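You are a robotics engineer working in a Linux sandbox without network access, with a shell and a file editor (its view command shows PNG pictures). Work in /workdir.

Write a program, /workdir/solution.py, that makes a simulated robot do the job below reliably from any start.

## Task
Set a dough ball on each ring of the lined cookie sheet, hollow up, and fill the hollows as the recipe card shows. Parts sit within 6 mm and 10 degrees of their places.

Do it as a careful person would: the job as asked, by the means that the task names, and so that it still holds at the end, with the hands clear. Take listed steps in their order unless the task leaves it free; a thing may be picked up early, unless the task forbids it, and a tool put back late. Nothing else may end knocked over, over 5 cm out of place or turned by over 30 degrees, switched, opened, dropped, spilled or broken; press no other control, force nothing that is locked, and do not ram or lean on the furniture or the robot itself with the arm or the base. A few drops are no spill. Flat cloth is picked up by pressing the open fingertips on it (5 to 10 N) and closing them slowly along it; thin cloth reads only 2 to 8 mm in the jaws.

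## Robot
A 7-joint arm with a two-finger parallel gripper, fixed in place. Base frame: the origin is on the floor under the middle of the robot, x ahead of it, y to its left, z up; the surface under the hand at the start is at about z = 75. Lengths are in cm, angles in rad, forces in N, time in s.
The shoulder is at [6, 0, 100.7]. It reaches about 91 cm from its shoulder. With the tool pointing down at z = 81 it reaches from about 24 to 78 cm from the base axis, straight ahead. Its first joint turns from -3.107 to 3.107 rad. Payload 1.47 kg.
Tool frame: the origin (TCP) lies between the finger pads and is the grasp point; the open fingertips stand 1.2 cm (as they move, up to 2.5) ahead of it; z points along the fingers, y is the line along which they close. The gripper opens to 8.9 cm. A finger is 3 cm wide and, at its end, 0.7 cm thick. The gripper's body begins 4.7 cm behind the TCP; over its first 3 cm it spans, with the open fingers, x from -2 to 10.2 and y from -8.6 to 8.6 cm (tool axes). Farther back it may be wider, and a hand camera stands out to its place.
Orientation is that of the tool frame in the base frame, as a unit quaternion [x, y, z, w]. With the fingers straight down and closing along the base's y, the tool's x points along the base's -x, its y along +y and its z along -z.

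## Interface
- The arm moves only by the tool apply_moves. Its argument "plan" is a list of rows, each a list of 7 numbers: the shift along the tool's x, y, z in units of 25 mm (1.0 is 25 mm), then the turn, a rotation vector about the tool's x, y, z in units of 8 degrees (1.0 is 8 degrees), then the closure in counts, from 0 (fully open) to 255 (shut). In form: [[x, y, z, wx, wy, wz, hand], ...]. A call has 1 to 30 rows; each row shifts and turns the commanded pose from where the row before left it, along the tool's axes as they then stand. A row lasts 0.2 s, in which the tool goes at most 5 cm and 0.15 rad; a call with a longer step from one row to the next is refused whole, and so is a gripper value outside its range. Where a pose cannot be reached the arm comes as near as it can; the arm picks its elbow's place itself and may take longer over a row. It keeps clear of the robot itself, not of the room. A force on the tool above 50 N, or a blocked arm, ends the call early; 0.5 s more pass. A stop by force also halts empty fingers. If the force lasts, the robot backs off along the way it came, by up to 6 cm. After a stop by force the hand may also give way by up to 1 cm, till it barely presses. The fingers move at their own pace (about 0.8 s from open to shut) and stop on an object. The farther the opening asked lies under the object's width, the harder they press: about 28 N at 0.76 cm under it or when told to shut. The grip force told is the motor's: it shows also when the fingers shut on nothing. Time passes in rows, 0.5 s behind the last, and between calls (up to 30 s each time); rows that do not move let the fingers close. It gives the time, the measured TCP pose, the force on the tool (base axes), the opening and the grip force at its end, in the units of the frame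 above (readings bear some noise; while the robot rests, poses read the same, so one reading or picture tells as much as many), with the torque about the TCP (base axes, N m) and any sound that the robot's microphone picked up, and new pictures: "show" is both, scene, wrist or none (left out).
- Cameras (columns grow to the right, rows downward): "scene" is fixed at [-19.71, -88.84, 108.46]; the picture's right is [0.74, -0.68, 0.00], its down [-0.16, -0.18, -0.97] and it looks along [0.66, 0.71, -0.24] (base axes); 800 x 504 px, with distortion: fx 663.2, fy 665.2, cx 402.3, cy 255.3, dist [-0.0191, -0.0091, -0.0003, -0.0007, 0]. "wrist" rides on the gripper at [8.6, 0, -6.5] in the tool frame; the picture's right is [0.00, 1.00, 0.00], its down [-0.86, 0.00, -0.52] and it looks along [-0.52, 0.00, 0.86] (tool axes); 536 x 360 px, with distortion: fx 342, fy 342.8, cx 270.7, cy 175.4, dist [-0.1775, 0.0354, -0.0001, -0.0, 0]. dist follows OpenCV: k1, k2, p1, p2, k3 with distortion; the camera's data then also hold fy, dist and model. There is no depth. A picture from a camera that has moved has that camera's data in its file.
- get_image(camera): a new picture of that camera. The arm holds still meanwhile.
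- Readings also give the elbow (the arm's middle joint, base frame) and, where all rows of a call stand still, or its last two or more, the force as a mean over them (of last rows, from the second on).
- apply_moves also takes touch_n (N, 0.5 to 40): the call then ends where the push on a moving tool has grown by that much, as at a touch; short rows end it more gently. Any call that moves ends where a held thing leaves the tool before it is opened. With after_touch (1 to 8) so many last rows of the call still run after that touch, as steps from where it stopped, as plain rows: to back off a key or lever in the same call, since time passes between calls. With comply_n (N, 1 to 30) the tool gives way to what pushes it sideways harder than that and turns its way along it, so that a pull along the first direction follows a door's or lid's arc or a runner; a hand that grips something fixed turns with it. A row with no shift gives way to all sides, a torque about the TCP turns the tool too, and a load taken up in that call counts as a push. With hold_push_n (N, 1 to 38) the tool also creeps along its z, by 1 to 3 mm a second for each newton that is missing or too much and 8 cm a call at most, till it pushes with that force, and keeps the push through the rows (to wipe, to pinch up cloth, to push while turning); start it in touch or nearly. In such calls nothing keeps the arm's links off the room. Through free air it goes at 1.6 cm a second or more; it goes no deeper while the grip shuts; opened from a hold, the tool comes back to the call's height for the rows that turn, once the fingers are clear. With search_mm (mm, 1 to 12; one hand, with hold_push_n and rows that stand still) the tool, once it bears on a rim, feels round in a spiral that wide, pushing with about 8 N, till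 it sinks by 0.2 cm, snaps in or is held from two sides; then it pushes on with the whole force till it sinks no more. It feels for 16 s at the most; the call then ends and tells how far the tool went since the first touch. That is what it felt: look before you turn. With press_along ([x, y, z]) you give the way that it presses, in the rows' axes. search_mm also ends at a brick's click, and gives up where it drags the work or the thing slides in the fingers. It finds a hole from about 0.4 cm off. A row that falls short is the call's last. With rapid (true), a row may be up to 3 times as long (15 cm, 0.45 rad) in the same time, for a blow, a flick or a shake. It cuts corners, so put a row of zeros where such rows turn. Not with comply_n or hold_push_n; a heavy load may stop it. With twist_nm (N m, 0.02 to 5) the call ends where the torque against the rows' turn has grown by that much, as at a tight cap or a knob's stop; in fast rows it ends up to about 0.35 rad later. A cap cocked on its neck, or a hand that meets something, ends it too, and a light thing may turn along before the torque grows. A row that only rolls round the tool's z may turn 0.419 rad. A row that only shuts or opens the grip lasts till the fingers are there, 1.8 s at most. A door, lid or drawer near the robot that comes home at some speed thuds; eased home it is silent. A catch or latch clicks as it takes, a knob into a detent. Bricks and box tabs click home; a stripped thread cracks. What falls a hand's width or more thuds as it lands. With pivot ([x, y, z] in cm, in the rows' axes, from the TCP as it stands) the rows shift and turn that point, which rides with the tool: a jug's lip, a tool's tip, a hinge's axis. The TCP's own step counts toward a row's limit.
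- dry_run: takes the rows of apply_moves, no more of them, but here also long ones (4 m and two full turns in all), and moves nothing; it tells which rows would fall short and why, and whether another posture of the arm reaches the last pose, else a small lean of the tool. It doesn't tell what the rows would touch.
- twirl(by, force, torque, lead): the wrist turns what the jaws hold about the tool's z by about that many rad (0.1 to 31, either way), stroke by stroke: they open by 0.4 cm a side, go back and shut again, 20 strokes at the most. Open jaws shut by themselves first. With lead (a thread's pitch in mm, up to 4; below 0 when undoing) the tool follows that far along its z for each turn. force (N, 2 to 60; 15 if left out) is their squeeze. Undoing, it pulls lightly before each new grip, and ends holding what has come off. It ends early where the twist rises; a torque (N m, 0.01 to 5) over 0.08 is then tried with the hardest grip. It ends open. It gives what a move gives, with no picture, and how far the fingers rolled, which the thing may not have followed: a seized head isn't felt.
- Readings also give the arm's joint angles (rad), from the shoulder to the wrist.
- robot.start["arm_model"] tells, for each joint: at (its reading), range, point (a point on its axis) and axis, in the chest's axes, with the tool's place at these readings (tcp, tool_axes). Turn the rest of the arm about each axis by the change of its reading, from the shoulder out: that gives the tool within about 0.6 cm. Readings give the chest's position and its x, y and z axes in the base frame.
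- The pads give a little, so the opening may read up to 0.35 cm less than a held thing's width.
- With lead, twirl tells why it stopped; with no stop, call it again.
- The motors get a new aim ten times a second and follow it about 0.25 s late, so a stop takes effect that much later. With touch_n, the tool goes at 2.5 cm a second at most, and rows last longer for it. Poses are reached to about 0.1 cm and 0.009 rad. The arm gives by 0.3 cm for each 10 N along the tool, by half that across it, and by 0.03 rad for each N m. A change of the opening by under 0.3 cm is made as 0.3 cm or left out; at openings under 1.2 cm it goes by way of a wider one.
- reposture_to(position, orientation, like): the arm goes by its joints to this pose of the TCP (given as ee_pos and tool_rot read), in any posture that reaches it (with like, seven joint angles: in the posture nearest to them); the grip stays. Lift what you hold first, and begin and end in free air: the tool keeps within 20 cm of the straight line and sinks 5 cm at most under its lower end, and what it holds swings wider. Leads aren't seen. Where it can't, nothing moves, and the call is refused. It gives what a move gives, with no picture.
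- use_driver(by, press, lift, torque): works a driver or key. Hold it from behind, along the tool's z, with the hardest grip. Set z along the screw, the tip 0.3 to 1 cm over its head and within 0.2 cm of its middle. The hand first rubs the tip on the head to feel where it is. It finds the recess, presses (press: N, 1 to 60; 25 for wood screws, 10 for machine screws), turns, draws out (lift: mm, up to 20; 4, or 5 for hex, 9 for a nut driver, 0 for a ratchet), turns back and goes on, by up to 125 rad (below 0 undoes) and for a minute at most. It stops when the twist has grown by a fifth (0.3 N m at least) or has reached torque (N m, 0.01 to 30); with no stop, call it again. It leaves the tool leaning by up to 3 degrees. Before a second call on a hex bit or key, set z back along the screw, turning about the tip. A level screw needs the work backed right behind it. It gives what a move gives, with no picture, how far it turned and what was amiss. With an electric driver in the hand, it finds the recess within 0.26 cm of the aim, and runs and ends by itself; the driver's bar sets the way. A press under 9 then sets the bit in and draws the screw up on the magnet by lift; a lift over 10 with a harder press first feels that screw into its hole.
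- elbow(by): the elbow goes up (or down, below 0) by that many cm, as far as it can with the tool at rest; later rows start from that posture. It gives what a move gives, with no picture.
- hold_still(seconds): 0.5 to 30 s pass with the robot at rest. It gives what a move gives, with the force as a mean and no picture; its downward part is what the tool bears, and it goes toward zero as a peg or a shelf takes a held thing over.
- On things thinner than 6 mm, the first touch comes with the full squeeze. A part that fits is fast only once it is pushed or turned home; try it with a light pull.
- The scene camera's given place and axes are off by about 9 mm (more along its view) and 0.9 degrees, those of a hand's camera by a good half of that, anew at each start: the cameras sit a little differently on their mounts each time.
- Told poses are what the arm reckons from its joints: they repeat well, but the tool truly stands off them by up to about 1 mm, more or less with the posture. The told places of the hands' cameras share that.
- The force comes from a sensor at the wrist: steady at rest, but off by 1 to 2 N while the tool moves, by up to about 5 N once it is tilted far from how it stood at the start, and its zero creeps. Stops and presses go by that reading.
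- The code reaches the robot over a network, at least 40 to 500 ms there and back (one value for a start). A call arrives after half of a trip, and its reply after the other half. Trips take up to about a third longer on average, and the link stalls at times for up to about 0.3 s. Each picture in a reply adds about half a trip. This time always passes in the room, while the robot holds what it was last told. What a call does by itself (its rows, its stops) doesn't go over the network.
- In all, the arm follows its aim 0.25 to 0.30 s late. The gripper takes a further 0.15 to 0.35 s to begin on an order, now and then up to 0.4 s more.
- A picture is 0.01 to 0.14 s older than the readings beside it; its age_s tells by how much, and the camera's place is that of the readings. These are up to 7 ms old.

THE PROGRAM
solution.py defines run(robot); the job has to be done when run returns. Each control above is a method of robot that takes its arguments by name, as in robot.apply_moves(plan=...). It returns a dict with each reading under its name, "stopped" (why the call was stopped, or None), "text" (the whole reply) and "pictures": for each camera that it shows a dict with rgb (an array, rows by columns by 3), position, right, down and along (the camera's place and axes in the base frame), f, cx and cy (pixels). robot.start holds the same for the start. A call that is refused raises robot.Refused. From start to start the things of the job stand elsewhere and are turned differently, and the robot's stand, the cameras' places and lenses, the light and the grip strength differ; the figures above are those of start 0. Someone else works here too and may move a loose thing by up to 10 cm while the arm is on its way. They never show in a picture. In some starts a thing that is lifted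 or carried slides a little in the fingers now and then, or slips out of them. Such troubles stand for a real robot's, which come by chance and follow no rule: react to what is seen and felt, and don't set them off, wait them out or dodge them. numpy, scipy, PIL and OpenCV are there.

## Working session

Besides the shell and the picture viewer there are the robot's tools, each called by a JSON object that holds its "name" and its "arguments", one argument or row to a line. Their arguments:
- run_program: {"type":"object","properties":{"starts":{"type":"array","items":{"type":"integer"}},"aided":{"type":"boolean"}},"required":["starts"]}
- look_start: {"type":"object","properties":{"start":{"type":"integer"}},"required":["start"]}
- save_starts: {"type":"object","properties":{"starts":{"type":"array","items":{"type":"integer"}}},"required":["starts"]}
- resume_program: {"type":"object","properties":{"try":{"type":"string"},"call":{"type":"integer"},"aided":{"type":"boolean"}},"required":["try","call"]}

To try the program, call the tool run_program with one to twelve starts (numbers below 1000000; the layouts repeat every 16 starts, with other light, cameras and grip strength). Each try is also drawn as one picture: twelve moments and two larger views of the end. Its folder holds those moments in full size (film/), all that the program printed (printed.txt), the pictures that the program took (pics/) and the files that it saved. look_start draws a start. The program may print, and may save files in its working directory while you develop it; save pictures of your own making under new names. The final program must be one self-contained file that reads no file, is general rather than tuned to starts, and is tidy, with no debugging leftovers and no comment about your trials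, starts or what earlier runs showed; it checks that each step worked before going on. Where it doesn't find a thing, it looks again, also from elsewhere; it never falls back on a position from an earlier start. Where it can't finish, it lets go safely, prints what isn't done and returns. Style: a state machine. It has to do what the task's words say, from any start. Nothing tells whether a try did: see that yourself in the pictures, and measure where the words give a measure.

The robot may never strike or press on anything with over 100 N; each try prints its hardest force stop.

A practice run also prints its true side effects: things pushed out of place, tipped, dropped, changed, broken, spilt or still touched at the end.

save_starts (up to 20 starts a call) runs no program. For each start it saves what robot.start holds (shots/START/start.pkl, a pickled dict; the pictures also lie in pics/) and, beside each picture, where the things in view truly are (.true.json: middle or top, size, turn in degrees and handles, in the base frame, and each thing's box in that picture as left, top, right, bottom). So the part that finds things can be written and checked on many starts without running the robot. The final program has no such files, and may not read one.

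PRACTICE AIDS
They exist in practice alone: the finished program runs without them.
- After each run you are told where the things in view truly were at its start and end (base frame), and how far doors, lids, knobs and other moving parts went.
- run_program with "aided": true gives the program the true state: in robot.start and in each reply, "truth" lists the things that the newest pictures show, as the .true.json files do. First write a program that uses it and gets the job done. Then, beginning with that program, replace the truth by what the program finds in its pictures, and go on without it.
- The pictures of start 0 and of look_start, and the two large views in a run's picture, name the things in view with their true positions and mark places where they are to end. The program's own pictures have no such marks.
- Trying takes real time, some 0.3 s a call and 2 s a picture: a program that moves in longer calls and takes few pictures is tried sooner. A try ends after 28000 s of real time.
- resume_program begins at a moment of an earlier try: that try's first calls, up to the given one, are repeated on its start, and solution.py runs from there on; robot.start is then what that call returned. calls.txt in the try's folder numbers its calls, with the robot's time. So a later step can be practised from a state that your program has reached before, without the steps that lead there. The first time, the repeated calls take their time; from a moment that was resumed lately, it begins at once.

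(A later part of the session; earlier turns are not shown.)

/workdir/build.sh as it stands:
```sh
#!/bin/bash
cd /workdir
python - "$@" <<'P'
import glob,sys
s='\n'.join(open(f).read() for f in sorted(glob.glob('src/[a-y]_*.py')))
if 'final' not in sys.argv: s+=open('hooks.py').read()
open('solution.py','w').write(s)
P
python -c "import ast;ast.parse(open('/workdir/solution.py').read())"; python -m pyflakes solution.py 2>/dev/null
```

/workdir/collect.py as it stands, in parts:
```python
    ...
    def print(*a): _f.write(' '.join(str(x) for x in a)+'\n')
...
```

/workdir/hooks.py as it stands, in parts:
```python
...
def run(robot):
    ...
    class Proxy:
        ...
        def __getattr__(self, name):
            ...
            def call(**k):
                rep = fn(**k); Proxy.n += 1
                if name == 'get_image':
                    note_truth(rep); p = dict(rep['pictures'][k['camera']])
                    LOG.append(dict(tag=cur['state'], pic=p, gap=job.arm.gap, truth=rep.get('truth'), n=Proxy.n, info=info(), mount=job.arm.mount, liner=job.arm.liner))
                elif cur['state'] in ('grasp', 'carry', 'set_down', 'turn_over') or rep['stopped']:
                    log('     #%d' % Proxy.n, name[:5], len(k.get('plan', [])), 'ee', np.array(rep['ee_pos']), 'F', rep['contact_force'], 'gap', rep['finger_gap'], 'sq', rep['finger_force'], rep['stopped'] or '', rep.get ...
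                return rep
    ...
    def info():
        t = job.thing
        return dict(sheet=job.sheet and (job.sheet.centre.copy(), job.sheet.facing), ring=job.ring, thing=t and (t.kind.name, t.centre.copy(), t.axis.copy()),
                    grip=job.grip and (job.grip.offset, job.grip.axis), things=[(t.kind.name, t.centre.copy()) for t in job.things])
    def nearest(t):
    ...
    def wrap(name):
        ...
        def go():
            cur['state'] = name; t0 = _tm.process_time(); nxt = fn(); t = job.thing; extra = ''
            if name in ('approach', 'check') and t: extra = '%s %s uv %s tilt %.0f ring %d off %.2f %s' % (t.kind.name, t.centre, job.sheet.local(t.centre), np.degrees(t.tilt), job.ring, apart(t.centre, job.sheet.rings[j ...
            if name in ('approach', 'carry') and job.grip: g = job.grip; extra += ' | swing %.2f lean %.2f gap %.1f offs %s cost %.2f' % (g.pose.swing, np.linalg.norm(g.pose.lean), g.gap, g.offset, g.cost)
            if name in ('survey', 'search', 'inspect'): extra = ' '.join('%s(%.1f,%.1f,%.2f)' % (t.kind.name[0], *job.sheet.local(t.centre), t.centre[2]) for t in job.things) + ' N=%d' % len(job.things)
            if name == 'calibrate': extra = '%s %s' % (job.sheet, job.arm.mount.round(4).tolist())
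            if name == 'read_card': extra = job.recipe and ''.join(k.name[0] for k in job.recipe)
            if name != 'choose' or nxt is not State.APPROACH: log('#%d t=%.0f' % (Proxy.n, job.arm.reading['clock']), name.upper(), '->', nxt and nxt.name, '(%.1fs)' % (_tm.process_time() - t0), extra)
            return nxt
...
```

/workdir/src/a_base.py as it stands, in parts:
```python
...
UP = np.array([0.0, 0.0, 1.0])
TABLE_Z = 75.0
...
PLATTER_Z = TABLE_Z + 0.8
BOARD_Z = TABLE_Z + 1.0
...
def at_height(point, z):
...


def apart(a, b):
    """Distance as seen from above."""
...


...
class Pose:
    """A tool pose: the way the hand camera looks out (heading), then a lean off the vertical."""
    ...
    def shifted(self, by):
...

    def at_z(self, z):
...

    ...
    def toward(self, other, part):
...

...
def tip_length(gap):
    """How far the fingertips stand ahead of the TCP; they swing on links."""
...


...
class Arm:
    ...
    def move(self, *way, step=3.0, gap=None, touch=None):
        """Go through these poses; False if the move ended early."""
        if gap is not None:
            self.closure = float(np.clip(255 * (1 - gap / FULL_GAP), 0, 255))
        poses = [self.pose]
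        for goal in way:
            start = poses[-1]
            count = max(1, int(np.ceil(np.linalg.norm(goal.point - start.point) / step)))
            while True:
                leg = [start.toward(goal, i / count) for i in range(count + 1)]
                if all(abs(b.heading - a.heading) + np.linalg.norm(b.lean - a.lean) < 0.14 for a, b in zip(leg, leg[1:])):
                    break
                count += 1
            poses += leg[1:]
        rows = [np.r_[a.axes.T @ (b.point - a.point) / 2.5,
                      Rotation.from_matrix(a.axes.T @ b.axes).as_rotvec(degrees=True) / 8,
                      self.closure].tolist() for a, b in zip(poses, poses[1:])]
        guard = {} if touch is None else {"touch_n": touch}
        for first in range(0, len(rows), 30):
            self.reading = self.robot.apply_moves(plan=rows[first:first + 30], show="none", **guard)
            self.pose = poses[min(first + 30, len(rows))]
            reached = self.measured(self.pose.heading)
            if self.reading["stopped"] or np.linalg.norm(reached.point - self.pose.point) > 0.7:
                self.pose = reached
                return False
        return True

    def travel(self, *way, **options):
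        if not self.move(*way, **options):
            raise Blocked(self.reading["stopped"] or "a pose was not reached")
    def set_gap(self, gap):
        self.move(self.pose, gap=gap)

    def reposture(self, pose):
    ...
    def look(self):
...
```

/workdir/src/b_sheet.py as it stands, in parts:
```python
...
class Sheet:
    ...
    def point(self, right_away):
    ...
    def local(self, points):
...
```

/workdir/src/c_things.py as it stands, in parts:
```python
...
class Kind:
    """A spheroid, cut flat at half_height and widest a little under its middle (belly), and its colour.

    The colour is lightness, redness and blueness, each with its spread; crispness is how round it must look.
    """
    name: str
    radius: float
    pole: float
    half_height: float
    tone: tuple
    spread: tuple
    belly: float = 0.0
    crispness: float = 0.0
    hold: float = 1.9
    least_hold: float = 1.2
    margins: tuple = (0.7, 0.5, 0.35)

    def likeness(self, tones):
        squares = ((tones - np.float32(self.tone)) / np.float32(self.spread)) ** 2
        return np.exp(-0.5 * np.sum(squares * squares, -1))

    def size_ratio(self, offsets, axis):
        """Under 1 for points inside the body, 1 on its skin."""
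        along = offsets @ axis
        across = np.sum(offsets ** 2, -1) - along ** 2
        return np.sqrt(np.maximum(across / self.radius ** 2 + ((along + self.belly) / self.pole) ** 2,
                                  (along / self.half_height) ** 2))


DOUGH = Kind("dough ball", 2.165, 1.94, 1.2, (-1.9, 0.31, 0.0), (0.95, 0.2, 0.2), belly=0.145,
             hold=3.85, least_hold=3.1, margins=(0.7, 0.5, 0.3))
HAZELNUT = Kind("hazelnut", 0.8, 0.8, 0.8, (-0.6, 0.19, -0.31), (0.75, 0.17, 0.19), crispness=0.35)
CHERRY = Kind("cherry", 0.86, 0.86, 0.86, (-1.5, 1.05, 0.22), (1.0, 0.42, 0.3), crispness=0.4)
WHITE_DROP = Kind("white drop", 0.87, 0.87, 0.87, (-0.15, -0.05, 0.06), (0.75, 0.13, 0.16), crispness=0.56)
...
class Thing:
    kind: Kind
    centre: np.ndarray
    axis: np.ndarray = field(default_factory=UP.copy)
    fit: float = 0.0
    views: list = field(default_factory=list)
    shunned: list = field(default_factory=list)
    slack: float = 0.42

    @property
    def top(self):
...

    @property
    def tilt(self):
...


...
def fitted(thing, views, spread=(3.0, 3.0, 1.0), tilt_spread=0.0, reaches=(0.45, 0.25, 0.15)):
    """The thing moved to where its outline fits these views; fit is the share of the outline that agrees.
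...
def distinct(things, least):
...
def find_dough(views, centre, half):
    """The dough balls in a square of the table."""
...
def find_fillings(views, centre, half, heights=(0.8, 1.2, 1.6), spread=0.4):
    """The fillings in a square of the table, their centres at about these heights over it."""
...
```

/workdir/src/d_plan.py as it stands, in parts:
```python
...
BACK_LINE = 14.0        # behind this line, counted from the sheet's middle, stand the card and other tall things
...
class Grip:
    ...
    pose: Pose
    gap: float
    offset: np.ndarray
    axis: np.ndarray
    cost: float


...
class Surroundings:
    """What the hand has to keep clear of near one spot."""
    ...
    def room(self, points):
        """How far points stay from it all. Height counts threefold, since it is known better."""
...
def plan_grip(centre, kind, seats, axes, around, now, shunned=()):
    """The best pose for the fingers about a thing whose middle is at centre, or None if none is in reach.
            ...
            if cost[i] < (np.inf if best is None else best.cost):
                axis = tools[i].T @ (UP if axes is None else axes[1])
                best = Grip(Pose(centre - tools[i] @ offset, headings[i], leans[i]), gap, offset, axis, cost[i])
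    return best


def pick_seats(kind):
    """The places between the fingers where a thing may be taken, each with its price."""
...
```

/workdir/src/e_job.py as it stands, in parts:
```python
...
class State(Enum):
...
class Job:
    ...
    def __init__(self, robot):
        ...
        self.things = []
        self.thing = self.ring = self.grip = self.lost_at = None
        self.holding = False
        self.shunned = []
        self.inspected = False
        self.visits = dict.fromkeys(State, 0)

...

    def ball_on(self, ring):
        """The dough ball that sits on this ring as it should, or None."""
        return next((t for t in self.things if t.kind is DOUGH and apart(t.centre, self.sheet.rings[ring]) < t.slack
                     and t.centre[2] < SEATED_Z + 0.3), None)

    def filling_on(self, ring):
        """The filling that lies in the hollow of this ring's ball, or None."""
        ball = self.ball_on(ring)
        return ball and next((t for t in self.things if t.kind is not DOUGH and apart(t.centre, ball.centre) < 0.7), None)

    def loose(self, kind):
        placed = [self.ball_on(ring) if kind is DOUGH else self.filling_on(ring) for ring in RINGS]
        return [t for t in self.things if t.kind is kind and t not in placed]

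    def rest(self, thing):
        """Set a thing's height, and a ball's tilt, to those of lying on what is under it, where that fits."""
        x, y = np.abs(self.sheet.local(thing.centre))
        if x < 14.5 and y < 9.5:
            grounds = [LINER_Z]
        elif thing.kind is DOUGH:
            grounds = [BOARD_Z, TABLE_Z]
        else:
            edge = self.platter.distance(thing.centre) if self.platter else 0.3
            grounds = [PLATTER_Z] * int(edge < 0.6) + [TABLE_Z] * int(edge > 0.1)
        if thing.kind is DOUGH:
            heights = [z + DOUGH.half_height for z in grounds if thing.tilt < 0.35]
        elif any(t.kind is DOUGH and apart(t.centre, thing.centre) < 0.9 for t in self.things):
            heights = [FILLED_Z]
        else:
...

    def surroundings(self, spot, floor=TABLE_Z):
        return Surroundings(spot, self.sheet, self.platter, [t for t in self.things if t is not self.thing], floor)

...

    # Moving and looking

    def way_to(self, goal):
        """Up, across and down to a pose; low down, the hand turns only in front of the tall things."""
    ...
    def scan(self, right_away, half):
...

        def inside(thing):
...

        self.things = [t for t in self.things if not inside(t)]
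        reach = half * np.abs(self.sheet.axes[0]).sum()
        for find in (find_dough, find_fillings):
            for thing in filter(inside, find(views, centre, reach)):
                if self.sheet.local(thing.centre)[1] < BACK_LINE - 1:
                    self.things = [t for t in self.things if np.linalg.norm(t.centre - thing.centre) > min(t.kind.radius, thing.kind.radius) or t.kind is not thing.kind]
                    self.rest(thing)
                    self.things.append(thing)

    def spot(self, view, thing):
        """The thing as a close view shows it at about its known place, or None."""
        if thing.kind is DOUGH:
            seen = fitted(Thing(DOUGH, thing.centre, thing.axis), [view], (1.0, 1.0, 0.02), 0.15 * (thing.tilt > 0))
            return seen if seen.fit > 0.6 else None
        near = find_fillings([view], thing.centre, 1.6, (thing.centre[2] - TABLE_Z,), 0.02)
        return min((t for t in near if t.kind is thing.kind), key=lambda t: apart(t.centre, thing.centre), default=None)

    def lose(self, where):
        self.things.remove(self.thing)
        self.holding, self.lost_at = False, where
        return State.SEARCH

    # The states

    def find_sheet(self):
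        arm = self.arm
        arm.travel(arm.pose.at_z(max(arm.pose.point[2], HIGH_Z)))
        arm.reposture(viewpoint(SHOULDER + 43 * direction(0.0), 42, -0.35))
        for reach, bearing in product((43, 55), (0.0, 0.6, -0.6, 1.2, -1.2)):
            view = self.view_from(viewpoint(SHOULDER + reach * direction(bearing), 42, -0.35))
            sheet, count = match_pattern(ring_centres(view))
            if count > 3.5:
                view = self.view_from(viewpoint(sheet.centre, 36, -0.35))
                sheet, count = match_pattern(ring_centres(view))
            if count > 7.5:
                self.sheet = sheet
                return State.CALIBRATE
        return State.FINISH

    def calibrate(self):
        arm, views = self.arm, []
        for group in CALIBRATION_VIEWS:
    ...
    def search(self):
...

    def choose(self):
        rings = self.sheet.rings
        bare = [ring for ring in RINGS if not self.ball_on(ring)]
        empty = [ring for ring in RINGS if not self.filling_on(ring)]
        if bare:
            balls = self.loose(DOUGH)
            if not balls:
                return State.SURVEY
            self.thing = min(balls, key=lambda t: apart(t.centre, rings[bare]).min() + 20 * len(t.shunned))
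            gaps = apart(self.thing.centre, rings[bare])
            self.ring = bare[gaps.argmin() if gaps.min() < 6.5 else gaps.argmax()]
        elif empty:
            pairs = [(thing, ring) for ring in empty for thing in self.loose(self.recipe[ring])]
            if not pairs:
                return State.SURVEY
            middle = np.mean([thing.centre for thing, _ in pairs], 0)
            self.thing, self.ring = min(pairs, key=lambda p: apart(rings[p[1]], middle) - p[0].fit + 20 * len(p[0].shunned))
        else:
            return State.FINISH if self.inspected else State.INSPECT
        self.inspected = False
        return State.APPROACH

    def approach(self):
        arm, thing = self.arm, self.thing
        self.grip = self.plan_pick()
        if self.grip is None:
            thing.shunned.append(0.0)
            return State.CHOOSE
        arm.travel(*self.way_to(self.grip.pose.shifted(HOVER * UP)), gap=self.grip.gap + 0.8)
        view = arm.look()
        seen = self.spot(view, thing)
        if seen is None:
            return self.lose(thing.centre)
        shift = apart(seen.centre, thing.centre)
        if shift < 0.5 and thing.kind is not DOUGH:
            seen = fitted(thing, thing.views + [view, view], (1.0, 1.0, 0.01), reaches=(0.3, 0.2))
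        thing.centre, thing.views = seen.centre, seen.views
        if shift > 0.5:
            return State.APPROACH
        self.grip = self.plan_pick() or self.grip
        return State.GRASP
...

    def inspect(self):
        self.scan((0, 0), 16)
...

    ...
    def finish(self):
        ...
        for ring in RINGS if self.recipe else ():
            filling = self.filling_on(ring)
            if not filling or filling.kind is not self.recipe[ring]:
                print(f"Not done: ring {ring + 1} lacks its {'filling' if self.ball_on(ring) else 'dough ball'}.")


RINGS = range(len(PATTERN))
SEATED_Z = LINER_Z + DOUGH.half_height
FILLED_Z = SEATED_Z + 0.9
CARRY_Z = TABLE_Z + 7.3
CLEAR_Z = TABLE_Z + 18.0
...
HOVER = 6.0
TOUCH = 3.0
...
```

View /workdir/v/a.png

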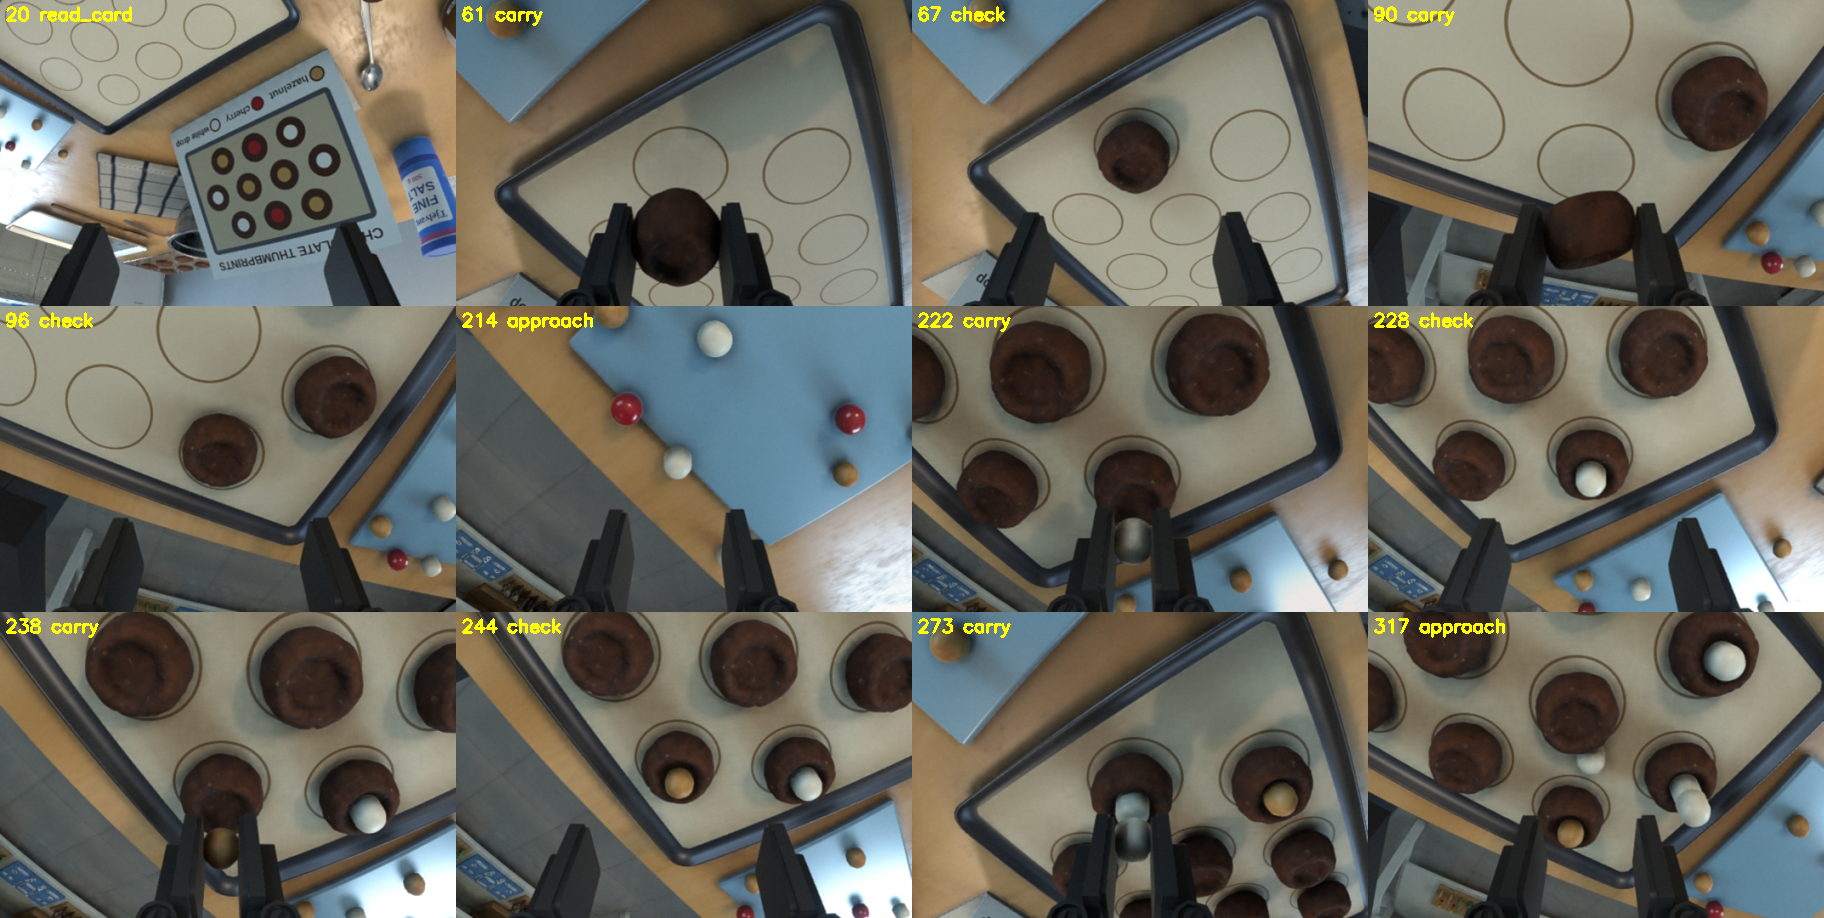

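```bash
cd /workdir && python - <<'E'
a=open('src/a_base.py').read()
a=a.replace('''                self.pose = reached
                return False
        return True
''','''                self.pose = reached
                return False
            if touch is None:
                self.pose = self.pose.toward(reached, 0.4)     # rows are relative, so errors would add up
        return True
''')
a=a.replace('''        self.move(self.pose, gap=gap)
''','''        """Work the fingers where the hand stands; brushing a thing on the way may end the call early."""
        for _ in range(3):
            if self.move(self.pose, gap=gap):
                break
''')
a=a.replace("            self.pose = poses[min(first + 30, len(rows))]\n","            self.pose = poses[min(first + 30, len(rows))]\n")
open('src/a_base.py','w').write(a)

s=open('src/c_things.py').read()
old=s[s.index("    hold: float = 1.9"):s.index("    def likeness")]
s=s.replace(old,'''    hold: float = 1.45
    stiffness: float = 24.0
    squeezes: tuple = (2.2, 6.5)
    margins: tuple = (0.7, 0.5, 0.35)

''')
s=s.replace("hold=3.85, least_hold=3.1, margins","hold=3.72, stiffness=5.5, squeezes=(1.4, 5.0), margins")
s=s.replace("(1.0, 0.42, 0.3), crispness=0.4)","(1.0, 0.42, 0.3), crispness=0.4, hold=1.55)")
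s=s.replace("    slack: float = 0.42\n","    slack: float = 0.42\n    confirmed: bool = False\n")
open('src/c_things.py','w').write(s)

d=open('src/d_plan.py').read()
d=d.replace('''    offset: np.ndarray
    axis: np.ndarray
    cost: float
''','''    offset: np.ndarray
    room: float
    cost: float
''').replace('''                axis = tools[i].T @ (UP if axes is None else axes[1])
''','').replace("gap, offset, axis, cost[i])","gap, offset, room[i], cost[i])")
open('src/d_plan.py','w').write(d)

e=open('src/e_job.py').read()
old=e[e.index("    def ball_on(self, ring):"):e.index("    def rest(self, thing):")]
e=e.replace(old,'''    def ball_on(self, ring):
        """The dough ball that sits on this ring as it should, or None."""
        return next((t for t in self.things if t.kind is DOUGH and apart(t.centre, self.sheet.rings[ring]) < t.slack
                     and t.centre[2] < SEATED_Z + 0.3), None)

    def rider(self, ball, within=0.9):
        """The filling that lies on this ball, or None."""
        return ball and next((t for t in self.things if t.kind is not DOUGH and apart(t.centre, ball.centre) < within), None)

    def filling_on(self, ring):
        """The filling that lies in this ring's hollow as it should, or None."""
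        filling = self.rider(self.ball_on(ring), 0.5)
        return filling if filling and filling.kind is self.recipe[ring] else None

    def loose(self):
        """What has yet to be moved; a filling on such a ball goes along with it."""
        balls = [t for t in self.things if t.kind is DOUGH and t not in map(self.ball_on, RINGS)]
        settled = [*map(self.filling_on, RINGS), *map(self.rider, balls)]
        return balls, [t for t in self.things if t.kind is not DOUGH and t not in settled]

    def on_sheet(self, thing):
        return np.all(np.abs(self.sheet.local(thing.centre)) < (15.2, 10.2))

''')
e=e.replace('''        x, y = np.abs(self.sheet.local(thing.centre))
        if x < 14.5 and y < 9.5:
''','''        if self.on_sheet(thing):
''')
e=e.replace("apart(t.centre, thing.centre) < 0.9 for t in self.things):\n            heights = [FILLED_Z]","apart(t.centre, thing.centre) < 1.0 for t in self.things):\n            heights = [t.centre[2] + RIDE for t in self.things if t.kind is DOUGH and apart(t.centre, thing.centre) < 1.0]")
old=e[e.index("    def surroundings(self"):e.index("    # Moving and looking")]
e=e.replace(old,'''    def surroundings(self, spot, thing, floor=TABLE_Z):
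        return Surroundings(spot, self.sheet, self.platter, [t for t in self.things if t is not thing], floor)

    def plan_pick(self, thing):
        on_board = thing.kind is DOUGH and thing.centre[2] > TABLE_Z + 1.35 and not self.on_sheet(thing)
        around = self.surroundings(thing.centre, thing, BOARD_Z if on_board else TABLE_Z)
        return plan_grip(thing.centre, thing.kind, pick_seats(thing.kind), None, around, self.arm.pose, thing.shunned)

    def plan_place(self):
        thing, offset, centre = self.thing, self.grip.offset, self.goal
        axes = (self.grip.pose.axes.T @ thing.axis, UP) if thing.kind is DOUGH else None
        if centre[2] > SEATED_Z + 1.3:
            centre = at_height(centre, max(centre[2], SEATED_Z + DOUGH.half_height + 0.05 + tip_length(thing.kind.hold) - offset[2]))
        return plan_grip(centre, thing.kind, [(offset, 0.0)], axes, self.surroundings(centre, thing), self.arm.pose)

    def parking(self, kind):
        """A place that such a thing was taken from and that is free now, or None."""
        free = [at for was, at in self.vacated if (was is DOUGH) == (kind is DOUGH)
                and all(apart(at, t.centre) > kind.radius + t.kind.radius + 1.5 for t in self.things)]
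        return min(free, key=lambda at: apart(at, self.sheet.centre), default=None)

''')
old=e[e.index("        self.things = [t for t in self.things if not inside(t)]"):e.index("    def spot(self")]
e=e.replace(old,'''        reach = half * np.abs(self.sheet.axes[0]).sum()
        balls = find_dough(views, centre, reach)
        riders = [t for ball in balls for t in find_fillings(views, ball.centre, 1.5, (ball.centre[2] + RIDE - TABLE_Z,))]
        before, self.things = self.things, [t for t in self.things if not inside(t)]
        for thing in filter(inside, balls + distinct(riders + find_fillings(views, centre, reach), 1.2)):
            if self.sheet.local(thing.centre)[1] < BACK_LINE:
                for old in before:
                    if old.kind is thing.kind and apart(old.centre, thing.centre) < thing.kind.radius:
                        thing.shunned, thing.confirmed = old.shunned, old is self.thing
                        self.things = [t for t in self.things if t is not old]
                self.rest(thing)
                self.things.append(thing)

''')
e=e.replace('''        self.things.remove(self.thing)
        self.holding, self.lost_at = False, where
        return State.SEARCH
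''','''        self.holding, self.lost_at = False, where
        self.thing.centre = at_height(where, self.thing.centre[2])
        return State.SEARCH

    def take_hold(self, kind):
        """Shut the fingers till they press within the range that suits this kind; False if they find nothing."""
        arm, gap, (least, most) = self.arm, kind.hold, kind.squeezes
        while True:
            arm.set_gap(gap)
            change = np.clip(((least + most) / 2 - arm.squeeze) / kind.stiffness, -0.4, 0.4)
            if least <= arm.squeeze <= most or abs(gap - change - kind.hold) > 0.3 * kind.radius or gap > kind.hold:
                return arm.squeeze > 1.2
            gap -= change
            if change < 0.32:
                arm.set_gap(gap + 0.5)      # the fingers make no small steps

    def still_held(self):
        """A faint squeeze is put to the test by shutting a little more."""
        if self.arm.squeeze < 0.8:
            self.arm.set_gap(max(self.arm.gap - 0.32, 1.22))
        return self.arm.squeeze >= 0.8
''')
old=e[e.index("    def choose(self):"):e.index("    def inspect(self):")]
e=e.replace(old,'''    def choose(self):
        balls, fillings = self.loose()
        bare = [ring for ring in RINGS if not self.ball_on(ring)]
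        empty = [ring for ring in RINGS if ring not in bare and not self.rider(self.ball_on(ring), 1.8)]
        strays = [t for t in fillings if self.on_sheet(t) and len(t.shunned) < 4]
        if strays:
            task = self.clear_stray(strays[0], [] if bare else empty)
        elif bare:
            task = self.next_ball(balls, bare)
        elif not all(map(self.filling_on, RINGS)):
            task = self.next_filling(fillings, empty)
        else:
            return State.FINISH if self.inspected else State.INSPECT
        if task is None or task[1] is None:
            return State.SURVEY
        self.thing, self.goal = task
        self.inspected = False
        return State.APPROACH

    def hollow(self, ring):
        return self.ball_on(ring).centre + RIDE * UP

    def next_ball(self, balls, bare):
        """The nearest ball, for the ring it almost sits on, or else the farthest, so that none is passed over."""
        rings = self.sheet.rings
        ball = min(balls, key=lambda t: apart(t.centre, rings[bare]).min() + 20 * len(t.shunned), default=None)
        if ball is None:
            return None
        rider = self.rider(ball)
        bare = [ring for ring in bare if rider and self.recipe[ring] is rider.kind] or bare
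        gaps = apart(ball.centre, rings[bare])
        return ball, at_height(rings[bare[gaps.argmin() if self.on_sheet(ball) else gaps.argmax()]], SEATED_Z)

    def next_filling(self, fillings, empty):
        """The empty hollow nearest to the fillings, so that no other empty one is passed over."""
        pairs = [(t, ring) for t in fillings for ring in empty if t.kind is self.recipe[ring]]
        if not pairs:
            return None
        middle = np.mean([t.centre for t in fillings], 0)
        thing, ring = min(pairs, key=lambda p: apart(self.sheet.rings[p[1]], middle) - p[0].fit + 20 * len(p[0].shunned))
        return thing, self.hollow(ring)

    def clear_stray(self, stray, empty):
        """Take a filling off the sheet or out of a wrong hollow, first moving a ball that hems it in."""
        grip = self.plan_pick(stray)
        near = [t for t in self.things if t.kind is DOUGH and 2.0 < apart(t.centre, stray.centre) < 5.5]
        if near and (grip is None or grip.room < 0.1 or grip.cost > 4.5):
            return min(near, key=lambda t: apart(t.centre, stray.centre)), self.parking(DOUGH)
        own = [ring for ring in RINGS if self.rider(self.ball_on(ring), 1.8) is stray]
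        rings = [ring for ring in own + empty if self.recipe[ring] is stray.kind]
        if not rings:
            return stray, self.parking(stray.kind)
        return stray, self.hollow(min(rings, key=lambda ring: apart(self.sheet.rings[ring], stray.centre)))

    def approach(self):
        arm, thing = self.arm, self.thing
        self.grip = self.plan_pick(thing)
        if self.grip is None:
            thing.shunned.append(0.0)
            return State.CHOOSE
        arm.travel(*self.way_to(self.grip.pose.shifted(HOVER * UP)), gap=self.grip.gap + 0.8)
        view = arm.look()
        seen = self.spot(view, thing)
        if seen is None:
            return State.GRASP if thing.confirmed else self.lose(thing.centre)
        shift = apart(seen.centre, thing.centre)
        if shift < 0.5 and thing.kind is not DOUGH:
            seen = fitted(thing, thing.views + [view, view], (1.0, 1.0, 0.01), reaches=(0.3, 0.2))
        thing.centre, thing.views = seen.centre, seen.views
        if shift > 0.5:
            return State.APPROACH
        self.grip = self.plan_pick(thing) or self.grip
        return State.GRASP

    def grasp(self):
        arm, grip, thing = self.arm, self.grip, self.thing
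        hover = grip.pose.shifted(HOVER * UP)
        thing.confirmed = False
        arm.travel(*self.way_to(hover), grip.pose.shifted(3.2 * UP), step=1.5, gap=grip.gap)
        if arm.move(grip.pose, step=0.2, touch=TOUCH):
            self.holding = self.take_hold(thing.kind)
            if self.holding:
                if thing.tilt == 0 and not self.on_sheet(thing) and thing.centre[2] > PLATTER_Z + 0.5:
                    self.vacated.append((thing.kind, thing.centre))
                return State.CARRY
            arm.set_gap(grip.gap)
        thing.shunned.append(grip.pose.heading)
        arm.travel(hover, step=1.0)
        return self.lose(thing.centre)

    def carry(self):
        arm = self.arm
        place = self.plan_place()
        z = max(CARRY_Z, arm.pose.point[2] + 1.0)
        for way, step in (([arm.pose.at_z(z)], 0.6), (None, 2.0)):
            arrived = arm.move(*(way or self.way_to(place.pose.at_z(z))), step=step)
            if not self.still_held():
                return self.lose(arm.pose.point)
            if not arrived:
                return State.CARRY
        view = arm.look()
        self.grip = place
        return State.SET_DOWN

    def set_down(self):
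        arm, grip, thing = self.arm, self.grip, self.thing
        if arm.move(grip.pose.shifted(1.0 * UP), step=0.3, touch=TOUCH):
            arm.move(grip.pose, step=0.1, touch=TOUCH)
        arm.set_gap(grip.gap)
        self.holding = False
        rider = self.rider(thing) if thing.kind is DOUGH else None
        if rider:
            rider.centre, rider.views = self.goal + RIDE * UP, []
        thing.centre, thing.axis, thing.shunned, thing.views = self.goal, UP, [], []
        arm.travel(arm.pose.shifted(2.5 * UP), step=0.7)
        return State.CHECK

    def check(self):
        arm, thing = self.arm, self.thing
        arm.travel(Pose(thing.centre + (2.0 + HOVER) * UP, arm.pose.heading), gap=7.0)
        view = arm.look()
        seen = self.spot(view, thing)
        if seen is None:
            return self.lose(thing.centre)
        thing.centre, thing.views, thing.slack = seen.centre, seen.views, 0.3
        return State.CHOOSE

''')
e=e.replace("self.thing = self.ring = self.grip","self.thing = self.goal = self.grip").replace("        self.shunned = []\n","        self.vacated = []\n")
e=e.replace("FILLED_Z = SEATED_Z + 0.9\n","RIDE = 1.45\n")
e=e.replace('''            filling = self.filling_on(ring)
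            if not filling or filling.kind is not self.recipe[ring]:
''','''            if not self.filling_on(ring):
''')
open('src/e_job.py','w').write(e)
h=open('hooks.py').read()
h=h.replace("ring=job.ring","goal=job.goal").replace("(job.grip.offset, job.grip.axis)","(job.grip.offset, job.grip.pose.axes, job.grip.pose.point)")
h=h.replace("ring %d off %.2f","goal %s off %.2f").replace("job.ring, apart(t.centre, job.sheet.rings[job.ring])","job.sheet.local(job.goal).round(1), apart(t.centre, job.goal)")
h=h.replace("rep['stopped'] or ''","(rep['stopped'] or '')[:70]")
open('hooks.py','w').write(h)
E
./build.sh
cat > summ.py <<'E'
import sys,glob,re
for r in sorted(glob.glob('runs/%s_*'%sys.argv[1])):
    L=open(r+'/dbg.txt').read().splitlines()
    print('==',r,L[-1][7:].replace("'","").replace(': ',':')[45:])
    for i,l in enumerate(L):
        odd=('left the tool' in l and 'apply 1 ' not in l) or re.search(r'-> (SEARCH|RECOVER|FIND_SHEET)|APPROACH -> (APPROACH|CHOOSE)|CARRY -> CARRY|CHOOSE -> SURVEY|Error|GRASP -> CHOOSE',l)
        m=re.search(r'CHECK.*off (\S+)',l)
        if odd or (m and float(m.group(1))>.3): print('  ',l.strip()[:int(sys.argv[2]) if len(sys.argv)>2 else 170])
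        if re.search(r' (SURVEY|SEARCH|INSPECT) ->',l):
            ks=re.findall(r'([dhcw])\(',l); 
            c=[ks.count(k) for k in 'dhcw']
            if c!=[10,4,2,4]: print('  ',l[:32],'counts',c)
E
```

```text
(no output)
```

{"name": "run_program", "arguments": {
  "starts": [1,2,3,4],
  "aided": true
}}

```text
start 1: the program ran to its end; ended at 758 s after 358 calls; force stops 0; side effects: none; picture: runs/007_start1/film.png
truly, at the start (base frame, cm): lined cookie sheet middle [44.5, 24.1, 75.7], turned -45.0 degrees; thumbprint dough ball middle [6.3, 47.9, 77.2], turned -46.0 degrees; thumbprint dough ball middle [11.0, 42.9, 77.2], turned 1.0 degrees; thumbprint dough ball middle [14.6, 35.5, 77.2], turned -46.0 degrees; thumbprint dough ball middle [9.9, 56.2, 77.2], turned -66.0 degrees; thumbprint dough ball middle [24.7, 33.1, 77.2], turned 131.0 degrees; thumbprint dough ball middle [16.2, 61.2, 77.2], turned 132.0 degrees; thumbprint dough ball middle [20.8, 42.7, 77.2], turned -124.0 degrees; thumbprint dough ball middle [20.2, 54.9, 77.2], turned 101.0 degrees; thumbprint dough ball middle [31.4, 42.0, 77.2], turned -68.0 degrees; thumbprint dough ball middle [25.8, 47.5, 77.2], turned 17.0 degrees; hazelnut middle [55.4, 4.7, 76.6], turned -110.0 degrees; candied cherry middle [59.1, -5.4, 76.6], turned 96.0 degrees; white chocolate drop middle [69.4, -9.2, 75.8], turned 135.0 degrees; white chocolate drop middle [69.6, -4.8, 76.6], turned 32.0 degrees; hazelnut middle [63.4, 12.0, 75.8], turned 32.0 degrees
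truly, at the end (base frame, cm): lined cookie sheet middle [44.5, 24.1, 75.7], turned -45.0 degrees; thumbprint dough ball middle [43.8, 33.9, 76.6], turned -89.0 degrees; thumbprint dough ball middle [40.0, 19.5, 76.6], turned -34.0 degrees; thumbprint dough ball middle [49.1, 28.7, 76.6], turned -76.0 degrees; thumbprint dough ball middle [36.6, 32.0, 76.6], turned -64.0 degrees; thumbprint dough ball middle [54.3, 23.3, 76.6], turned 97.0 degrees; thumbprint dough ball middle [34.8, 24.8, 76.6], turned 98.0 degrees; thumbprint dough ball middle [47.1, 21.5, 76.6], turned -126.0 degrees; thumbprint dough ball middle [42.0, 26.7, 76.6], turned 99.0 degrees; thumbprint dough ball middle [52.3, 16.3, 76.6], turned -53.0 degrees; thumbprint dough ball middle [45.3, 14.4, 76.6], turned -4.0 degrees; hazelnut middle [45.3, 14.4, 78.0], turned -104.0 degrees; candied cherry middle [39.9, 19.5, 78.0], turned 98.0 degrees; white chocolate drop middle [54.3, 23.4, 78.0], turned -175.0 degrees; white chocolate drop middle [34.8, 24.8, 78.0], turned 29.0 degrees; hazelnut middle [43.8, 34.0, 78.0], turned 49.0 degrees

start 2: the program ran to its end; ended at 957 s after 440 calls; force stops 0; side effects: none; picture: runs/007_start2/film.png
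truly, at the start (base frame, cm): lined cookie sheet middle [48.1, 20.5, 75.7], turned -45.0 degrees; thumbprint dough ball middle [9.0, 44.1, 77.2], turned -132.0 degrees; thumbprint dough ball middle [14.9, 39.6, 77.2], turned 2.0 degrees; thumbprint dough ball middle [19.8, 34.8, 77.2], turned 49.0 degrees; thumbprint dough ball middle [11.7, 53.8, 76.7], turned -62.0 degrees; thumbprint dough ball middle [21.3, 26.5, 76.7], turned 130.0 degrees; thumbprint dough ball middle [19.8, 44.5, 77.2], turned -170.0 degrees; thumbprint dough ball middle [36.0, 38.7, 77.2], turned 0.0 degrees; thumbprint dough ball middle [23.2, 53.3, 77.2], turned -108.0 degrees; thumbprint dough ball middle [25.5, 38.5, 77.2], turned 57.0 degrees; thumbprint dough ball middle [30.6, 49.1, 76.9], turned -20.0 degrees; hazelnut middle [62.6, 4.3, 76.6], turned -122.0 degrees; candied cherry middle [75.7, -11.6, 75.8], turned 46.0 degrees; white chocolate drop middle [60.6, -4.7, 76.6], turned -45.0 degrees; white chocolate drop middle [76.3, -5.2, 76.6], turned 126.0 degrees; hazelnut middle [67.6, 1.8, 76.6], turned -117.0 degrees
truly, at the end (base frame, cm): lined cookie sheet middle [48.1, 20.5, 75.7], turned -45.0 degrees; thumbprint dough ball middle [47.4, 30.3, 76.6], turned 119.0 degrees; thumbprint dough ball middle [43.5, 15.9, 76.6], turned -29.0 degrees; thumbprint dough ball middle [48.7, 10.7, 76.6], turned 27.0 degrees; thumbprint dough ball middle [11.4, 54.0, 76.2], turned -59.0 degrees; thumbprint dough ball middle [40.3, 28.3, 76.6], turned 104.0 degrees; thumbprint dough ball middle [52.6, 25.1, 76.6], turned -101.0 degrees; thumbprint dough ball middle [55.9, 12.6, 76.6], turned 17.0 degrees; thumbprint dough ball middle [45.4, 23.1, 76.6], turned -108.0 degrees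; thumbprint dough ball middle [57.8, 19.7, 76.6], turned -17.0 degrees; thumbprint dough ball middle [50.7, 17.9, 76.6], turned -36.0 degrees; hazelnut middle [62.6, 4.3, 76.6], turned -122.0 degrees; candied cherry middle [75.7, -11.6, 75.8], turned 46.0 degrees; white chocolate drop middle [60.6, -4.7, 76.6], turned -45.0 degrees; white chocolate drop middle [76.3, -5.2, 76.6], turned 126.0 degrees; hazelnut middle [67.6, 1.8, 76.6], turned -117.0 degrees
Not done: ring 1 lacks its filling.
Not done: ring 2 lacks its filling.
Not done: ring 3 lacks its filling.
Not done: ring 4 lacks its filling.
Not done: ring 5 lacks its filling.
Not done: ring 6 lacks its filling.
Not done: ring 7 lacks its filling.
Not done: ring 8 lacks its dough ball.
Not done: ring 9 lacks its filling.
Not done: ring 10 lacks its filling.

start 3: the program ran to its end; ended at 914 s after 380 calls; force stops 0; side effects: none; picture: runs/007_start3/film.png
truly, at the start (base frame, cm): lined cookie sheet middle [48.1, 20.5, 75.7], turned -45.0 degrees; thumbprint dough ball middle [18.6, 59.5, 76.9], turned -124.0 degrees; thumbprint dough ball middle [7.2, 41.4, 76.8], turned 3.0 degrees; thumbprint dough ball middle [19.8, 34.8, 77.2], turned 49.0 degrees; thumbprint dough ball middle [11.9, 54.3, 76.6], turned 36.0 degrees; thumbprint dough ball middle [24.7, 29.9, 77.2], turned 143.0 degrees; thumbprint dough ball middle [14.2, 38.5, 77.2], turned -138.0 degrees; thumbprint dough ball middle [24.7, 39.6, 77.2], turned -123.0 degrees; thumbprint dough ball middle [18.6, 46.3, 77.2], turned -150.0 degrees; thumbprint dough ball middle [33.9, 35.5, 77.2], turned 64.0 degrees; thumbprint dough ball middle [31.4, 43.0, 77.2], turned 139.0 degrees; hazelnut middle [63.7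, 10.0, 75.8], turned 73.0 degrees; candied cherry middle [75.2, 4.3, 75.8], turned -44.0 degrees; white chocolate drop middle [71.7, -18.6, 75.8], turned 19.0 degrees; white chocolate drop middle [63.6, -3.3, 76.6], turned -123.0 degrees; hazelnut middle [57.0, 2.9, 75.8], turned 144.0 degrees
truly, at the end (base frame, cm): lined cookie sheet middle [48.1, 20.5, 75.7], turned -45.0 degrees; thumbprint dough ball middle [38.3, 21.2, 76.6], turned 123.0 degrees; thumbprint dough ball middle [47.5, 30.3, 76.6], turned -36.0 degrees; thumbprint dough ball middle [52.6, 25.1, 76.6], turned -44.0 degrees; thumbprint dough ball middle [40.2, 28.5, 76.6], turned 37.0 degrees; thumbprint dough ball middle [57.8, 19.9, 76.6], turned 110.0 degrees; thumbprint dough ball middle [43.5, 16.0, 76.6], turned -169.0 degrees; thumbprint dough ball middle [50.7, 18.0, 76.6], turned -125.0 degrees; thumbprint dough ball middle [45.5, 23.2, 76.6], turned -148.0 degrees; thumbprint dough ball middle [55.9, 12.7, 76.6], turned 81.0 degrees; thumbprint dough ball middle [48.8, 10.8, 76.6], turned 125.0 degrees; hazelnut middle [47.6, 30.3, 78.0], turned 121.0 degrees; candied cherry middle [43.5, 16.0, 78.0], turned -40.0 degrees; white chocolate drop middle [55.9, 12.8, 78.0], turned 17.0 degrees; white chocolate drop middle [58.0, 19.9, 78.0], turned -1.0 degrees; hazelnut middle [50.7, 18.0, 78.0], turned 141.0 degrees

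start 4: the program ran to its end; ended at 763 s after 381 calls; force stops 0; side effects: none; picture: runs/007_start4/film.png
truly, at the start (base frame, cm): lined cookie sheet middle [49.3, 28.1, 75.7], turned -43.0 degrees; thumbprint dough ball middle [10.1, 52.1, 77.2], turned -46.0 degrees; thumbprint dough ball middle [10.8, 44.6, 76.7], turned -59.0 degrees; thumbprint dough ball middle [19.6, 42.2, 77.2], turned 48.0 degrees; thumbprint dough ball middle [16.9, 65.6, 76.7], turned -146.0 degrees; thumbprint dough ball middle [22.9, 33.2, 76.9], turned -151.0 degrees; thumbprint dough ball middle [37.3, 46.5, 77.2], turned -137.0 degrees; thumbprint dough ball middle [24.6, 47.0, 77.2], turned -124.0 degrees; thumbprint dough ball middle [27.7, 60.4, 76.7], turned 22.0 degrees; thumbprint dough ball middle [32.3, 41.8, 77.2], turned 4.0 degrees; thumbprint dough ball middle [29.6, 51.7, 77.2], turned 17.0 degrees; hazelnut middle [61.3, 11.7, 76.6], turned 64.0 degrees; candied cherry middle [52.7, 7.9, 75.8], turned -140.0 degrees; white chocolate drop middle [66.9, 15.6, 75.8], turned 134.0 degrees; white chocolate drop middle [78.4, -0.5, 75.8], turned -72.0 degrees; hazelnut middle [67.3, -1.8, 76.6], turned 112.0 degrees
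truly, at the end (base frame, cm): lined cookie sheet middle [49.3, 28.1, 75.7], turned -43.0 degrees; thumbprint dough ball middle [39.5, 28.6, 76.6], turned -174.0 degrees; thumbprint dough ball middle [48.4, 37.9, 76.6], turned -57.0 degrees; thumbprint dough ball middle [44.9, 23.5, 76.6], turned 25.0 degrees; thumbprint dough ball middle [41.2, 35.8, 76.6], turned -147.0 degrees; thumbprint dough ball middle [59.0, 27.8, 76.6], turned -152.0 degrees; thumbprint dough ball middle [50.4, 18.4, 76.6], turned -170.0 degrees; thumbprint dough ball middle [53.7, 32.8, 76.6], turned -144.0 degrees; thumbprint dough ball middle [46.6, 30.7, 76.6], turned -10.0 degrees; thumbprint dough ball middle [57.3, 20.5, 76.6], turned 9.0 degrees; thumbprint dough ball middle [52.0, 25.5, 76.6], turned 17.0 degrees; hazelnut middle [46.5, 30.8, 78.0], turned 61.0 degrees; candied cherry middle [53.6, 32.8, 78.0], turned -125.0 degrees; white chocolate drop middle [39.5, 28.4, 78.0], turned 154.0 degrees; white chocolate drop middle [41.1, 35.7, 78.0], turned -74.0 degrees; hazelnut middle [51.8, 25.5, 78.0], turned 112.0 degrees
```

```bash
cd /workdir && python summ.py 007 | cut -c1-190 | head -70
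```

```text
== runs/007_start1 EY:1, CHOOSE:22, APPROACH:25, GRASP:20, CARRY:20, SET_DOWN:20, CHECK:20, SEARCH:0, INSPECT:1, RECOVER:0, FINISH:1}
   #238 t=504 APPROACH -> APPROACH (0.4s) hazelnut [69.57  4.8  75.8 ] uv [31.32  4.19] tilt 0 goal [3.7 0. ] off 27.92  | swing -5.59 lean 0.00 gap 3.0 offs [0.7  0.   2.15
   #254 t=532 CHECK -> CHOOSE (0.1s) hazelnut [46.84 21.13 78.05] uv [ 3.7  -0.38] tilt 0 goal [3.7 0. ] off 0.42
   #298 t=628 APPROACH -> APPROACH (0.8s) hazelnut [62.94 11.46 75.8 ] uv [21.92  4.19] tilt 0 goal [-7.5  6.5] off 29.48 err [-0.46 -0.54 -0.  ] tilt 0 | swing -5.67 lean 0
   #300 t=630 APPROACH -> APPROACH (0.8s) hazelnut [63.29 11.91 75.8 ] uv [21.85  4.76] tilt 0 goal [-7.5  6.5] off 29.38 err [-0.11 -0.09 -0.  ] tilt 0 | swing -5.67 lean 0
   #302 t=633 APPROACH -> APPROACH (0.9s) hazelnut [62.9  11.44 75.8 ] uv [21.9   4.16] tilt 0 goal [-7.5  6.5] off 29.47 err [-0.5  -0.56 -0.  ] tilt 0 | swing -5.67 lean 0
   #304 t=637 APPROACH -> APPROACH (0.9s) hazelnut [63.39 11.85 75.8 ] uv [21.96  4.79] tilt 0 goal [-7.5  6.5] off 29.49 err [-0.01 -0.15 -0.  ] tilt 0 | swing -5.19 lean 0
== runs/007_start2 EY:1, CHOOSE:25, APPROACH:25, GRASP:24, CARRY:11, SET_DOWN:10, CHECK:10, SEARCH:15, INSPECT:0, RECOVER:0, FINISH:0}
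   #75 t=149 GRASP -> SEARCH (0.0s)
   #129 t=272 CHECK -> CHOOSE (0.0s) dough ball [49.99 17.94 76.6 ] uv [ 3.24 -0.46] tilt 0 goal [ 3.7 -0. ] off 0.65 err [-0.01  0.04  0.  ] tilt 0
   #164 apply 6 ee [14.93 39.73 80.08] F [0.6, -0.1, -0.4] gap 3.86 sq 4.0 stopped in row 3: the held thing left the tool; the commanded pose is
   #164 t=343 CARRY -> CARRY (0.0s)  | swing -5.90 lean 0.00 gap 5.7 offs [0.   0.   1.77] cost 0.00
   #193 t=401 APPROACH -> SEARCH (0.0s) dough ball [ 8.88 44.15 77.2 ] uv [-44.34 -11.12] tilt 0 goal [-7.4  6.4] off 40.89  | swing -5.90 lean 0.00 gap 5.7 offs [0.   0.   
   #241 t=504 GRASP -> SEARCH (0.0s)
   #261 t=546 GRASP -> SEARCH (0.0s)
   #281 t=589 GRASP -> SEARCH (0.0s)
   #297 t=626 GRASP -> SEARCH (0.0s)
   #312 t=660 GRASP -> SEARCH (0.0s)
   #328 t=697 GRASP -> SEARCH (0.0s)
   #344 t=735 GRASP -> SEARCH (0.0s)
   #359 t=770 GRASP -> SEARCH (0.0s)
   #375 t=808 GRASP -> SEARCH (0.0s)
   #391 t=844 GRASP -> SEARCH (0.0s)
   #407 t=882 GRASP -> SEARCH (0.0s)
   #423 t=917 GRASP -> SEARCH (0.0s)
   #439 t=955 GRASP -> SEARCH (0.0s)
== runs/007_start3 EY:1, CHOOSE:24, APPROACH:22, GRASP:21, CARRY:21, SET_DOWN:21, CHECK:21, SEARCH:1, INSPECT:1, RECOVER:0, FINISH:1}
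   #110 t=261 APPROACH -> SEARCH (0.0s) dough ball [19.83 34.79 77.2 ] uv [-30.05  -9.9 ] tilt 0 goal [0.  6.4] off 34.19  | swing -5.90 lean 0.00 gap 5.7 offs [0.   0.   1.
   #192 t=470 CHECK -> CHOOSE (0.0s) dough ball [37.92 21.07 76.6 ] uv [-7.56 -6.81] tilt 0 goal [-7.4 -6.4] off 0.43 err [ 0.02 -0.03  0.  ] tilt 0
== runs/007_start4 EY:1, CHOOSE:24, APPROACH:22, GRASP:22, CARRY:21, SET_DOWN:21, CHECK:21, SEARCH:1, INSPECT:1, RECOVER:0, FINISH:1}
   #52 t=97 SURVEY -> CHOOSE (7.5s) counts [10, 4, 2, 5]
   #94 t=181 CHECK -> CHOOSE (0.0s) dough ball [60.06 28.5  76.6 ] uv [7.53 7.66] tilt 0 goal [7.4 6.4] off 1.25 err [0.06 0.1  0.  ] tilt 0
   #213 t=425 GRASP -> SEARCH (0.0s)
```

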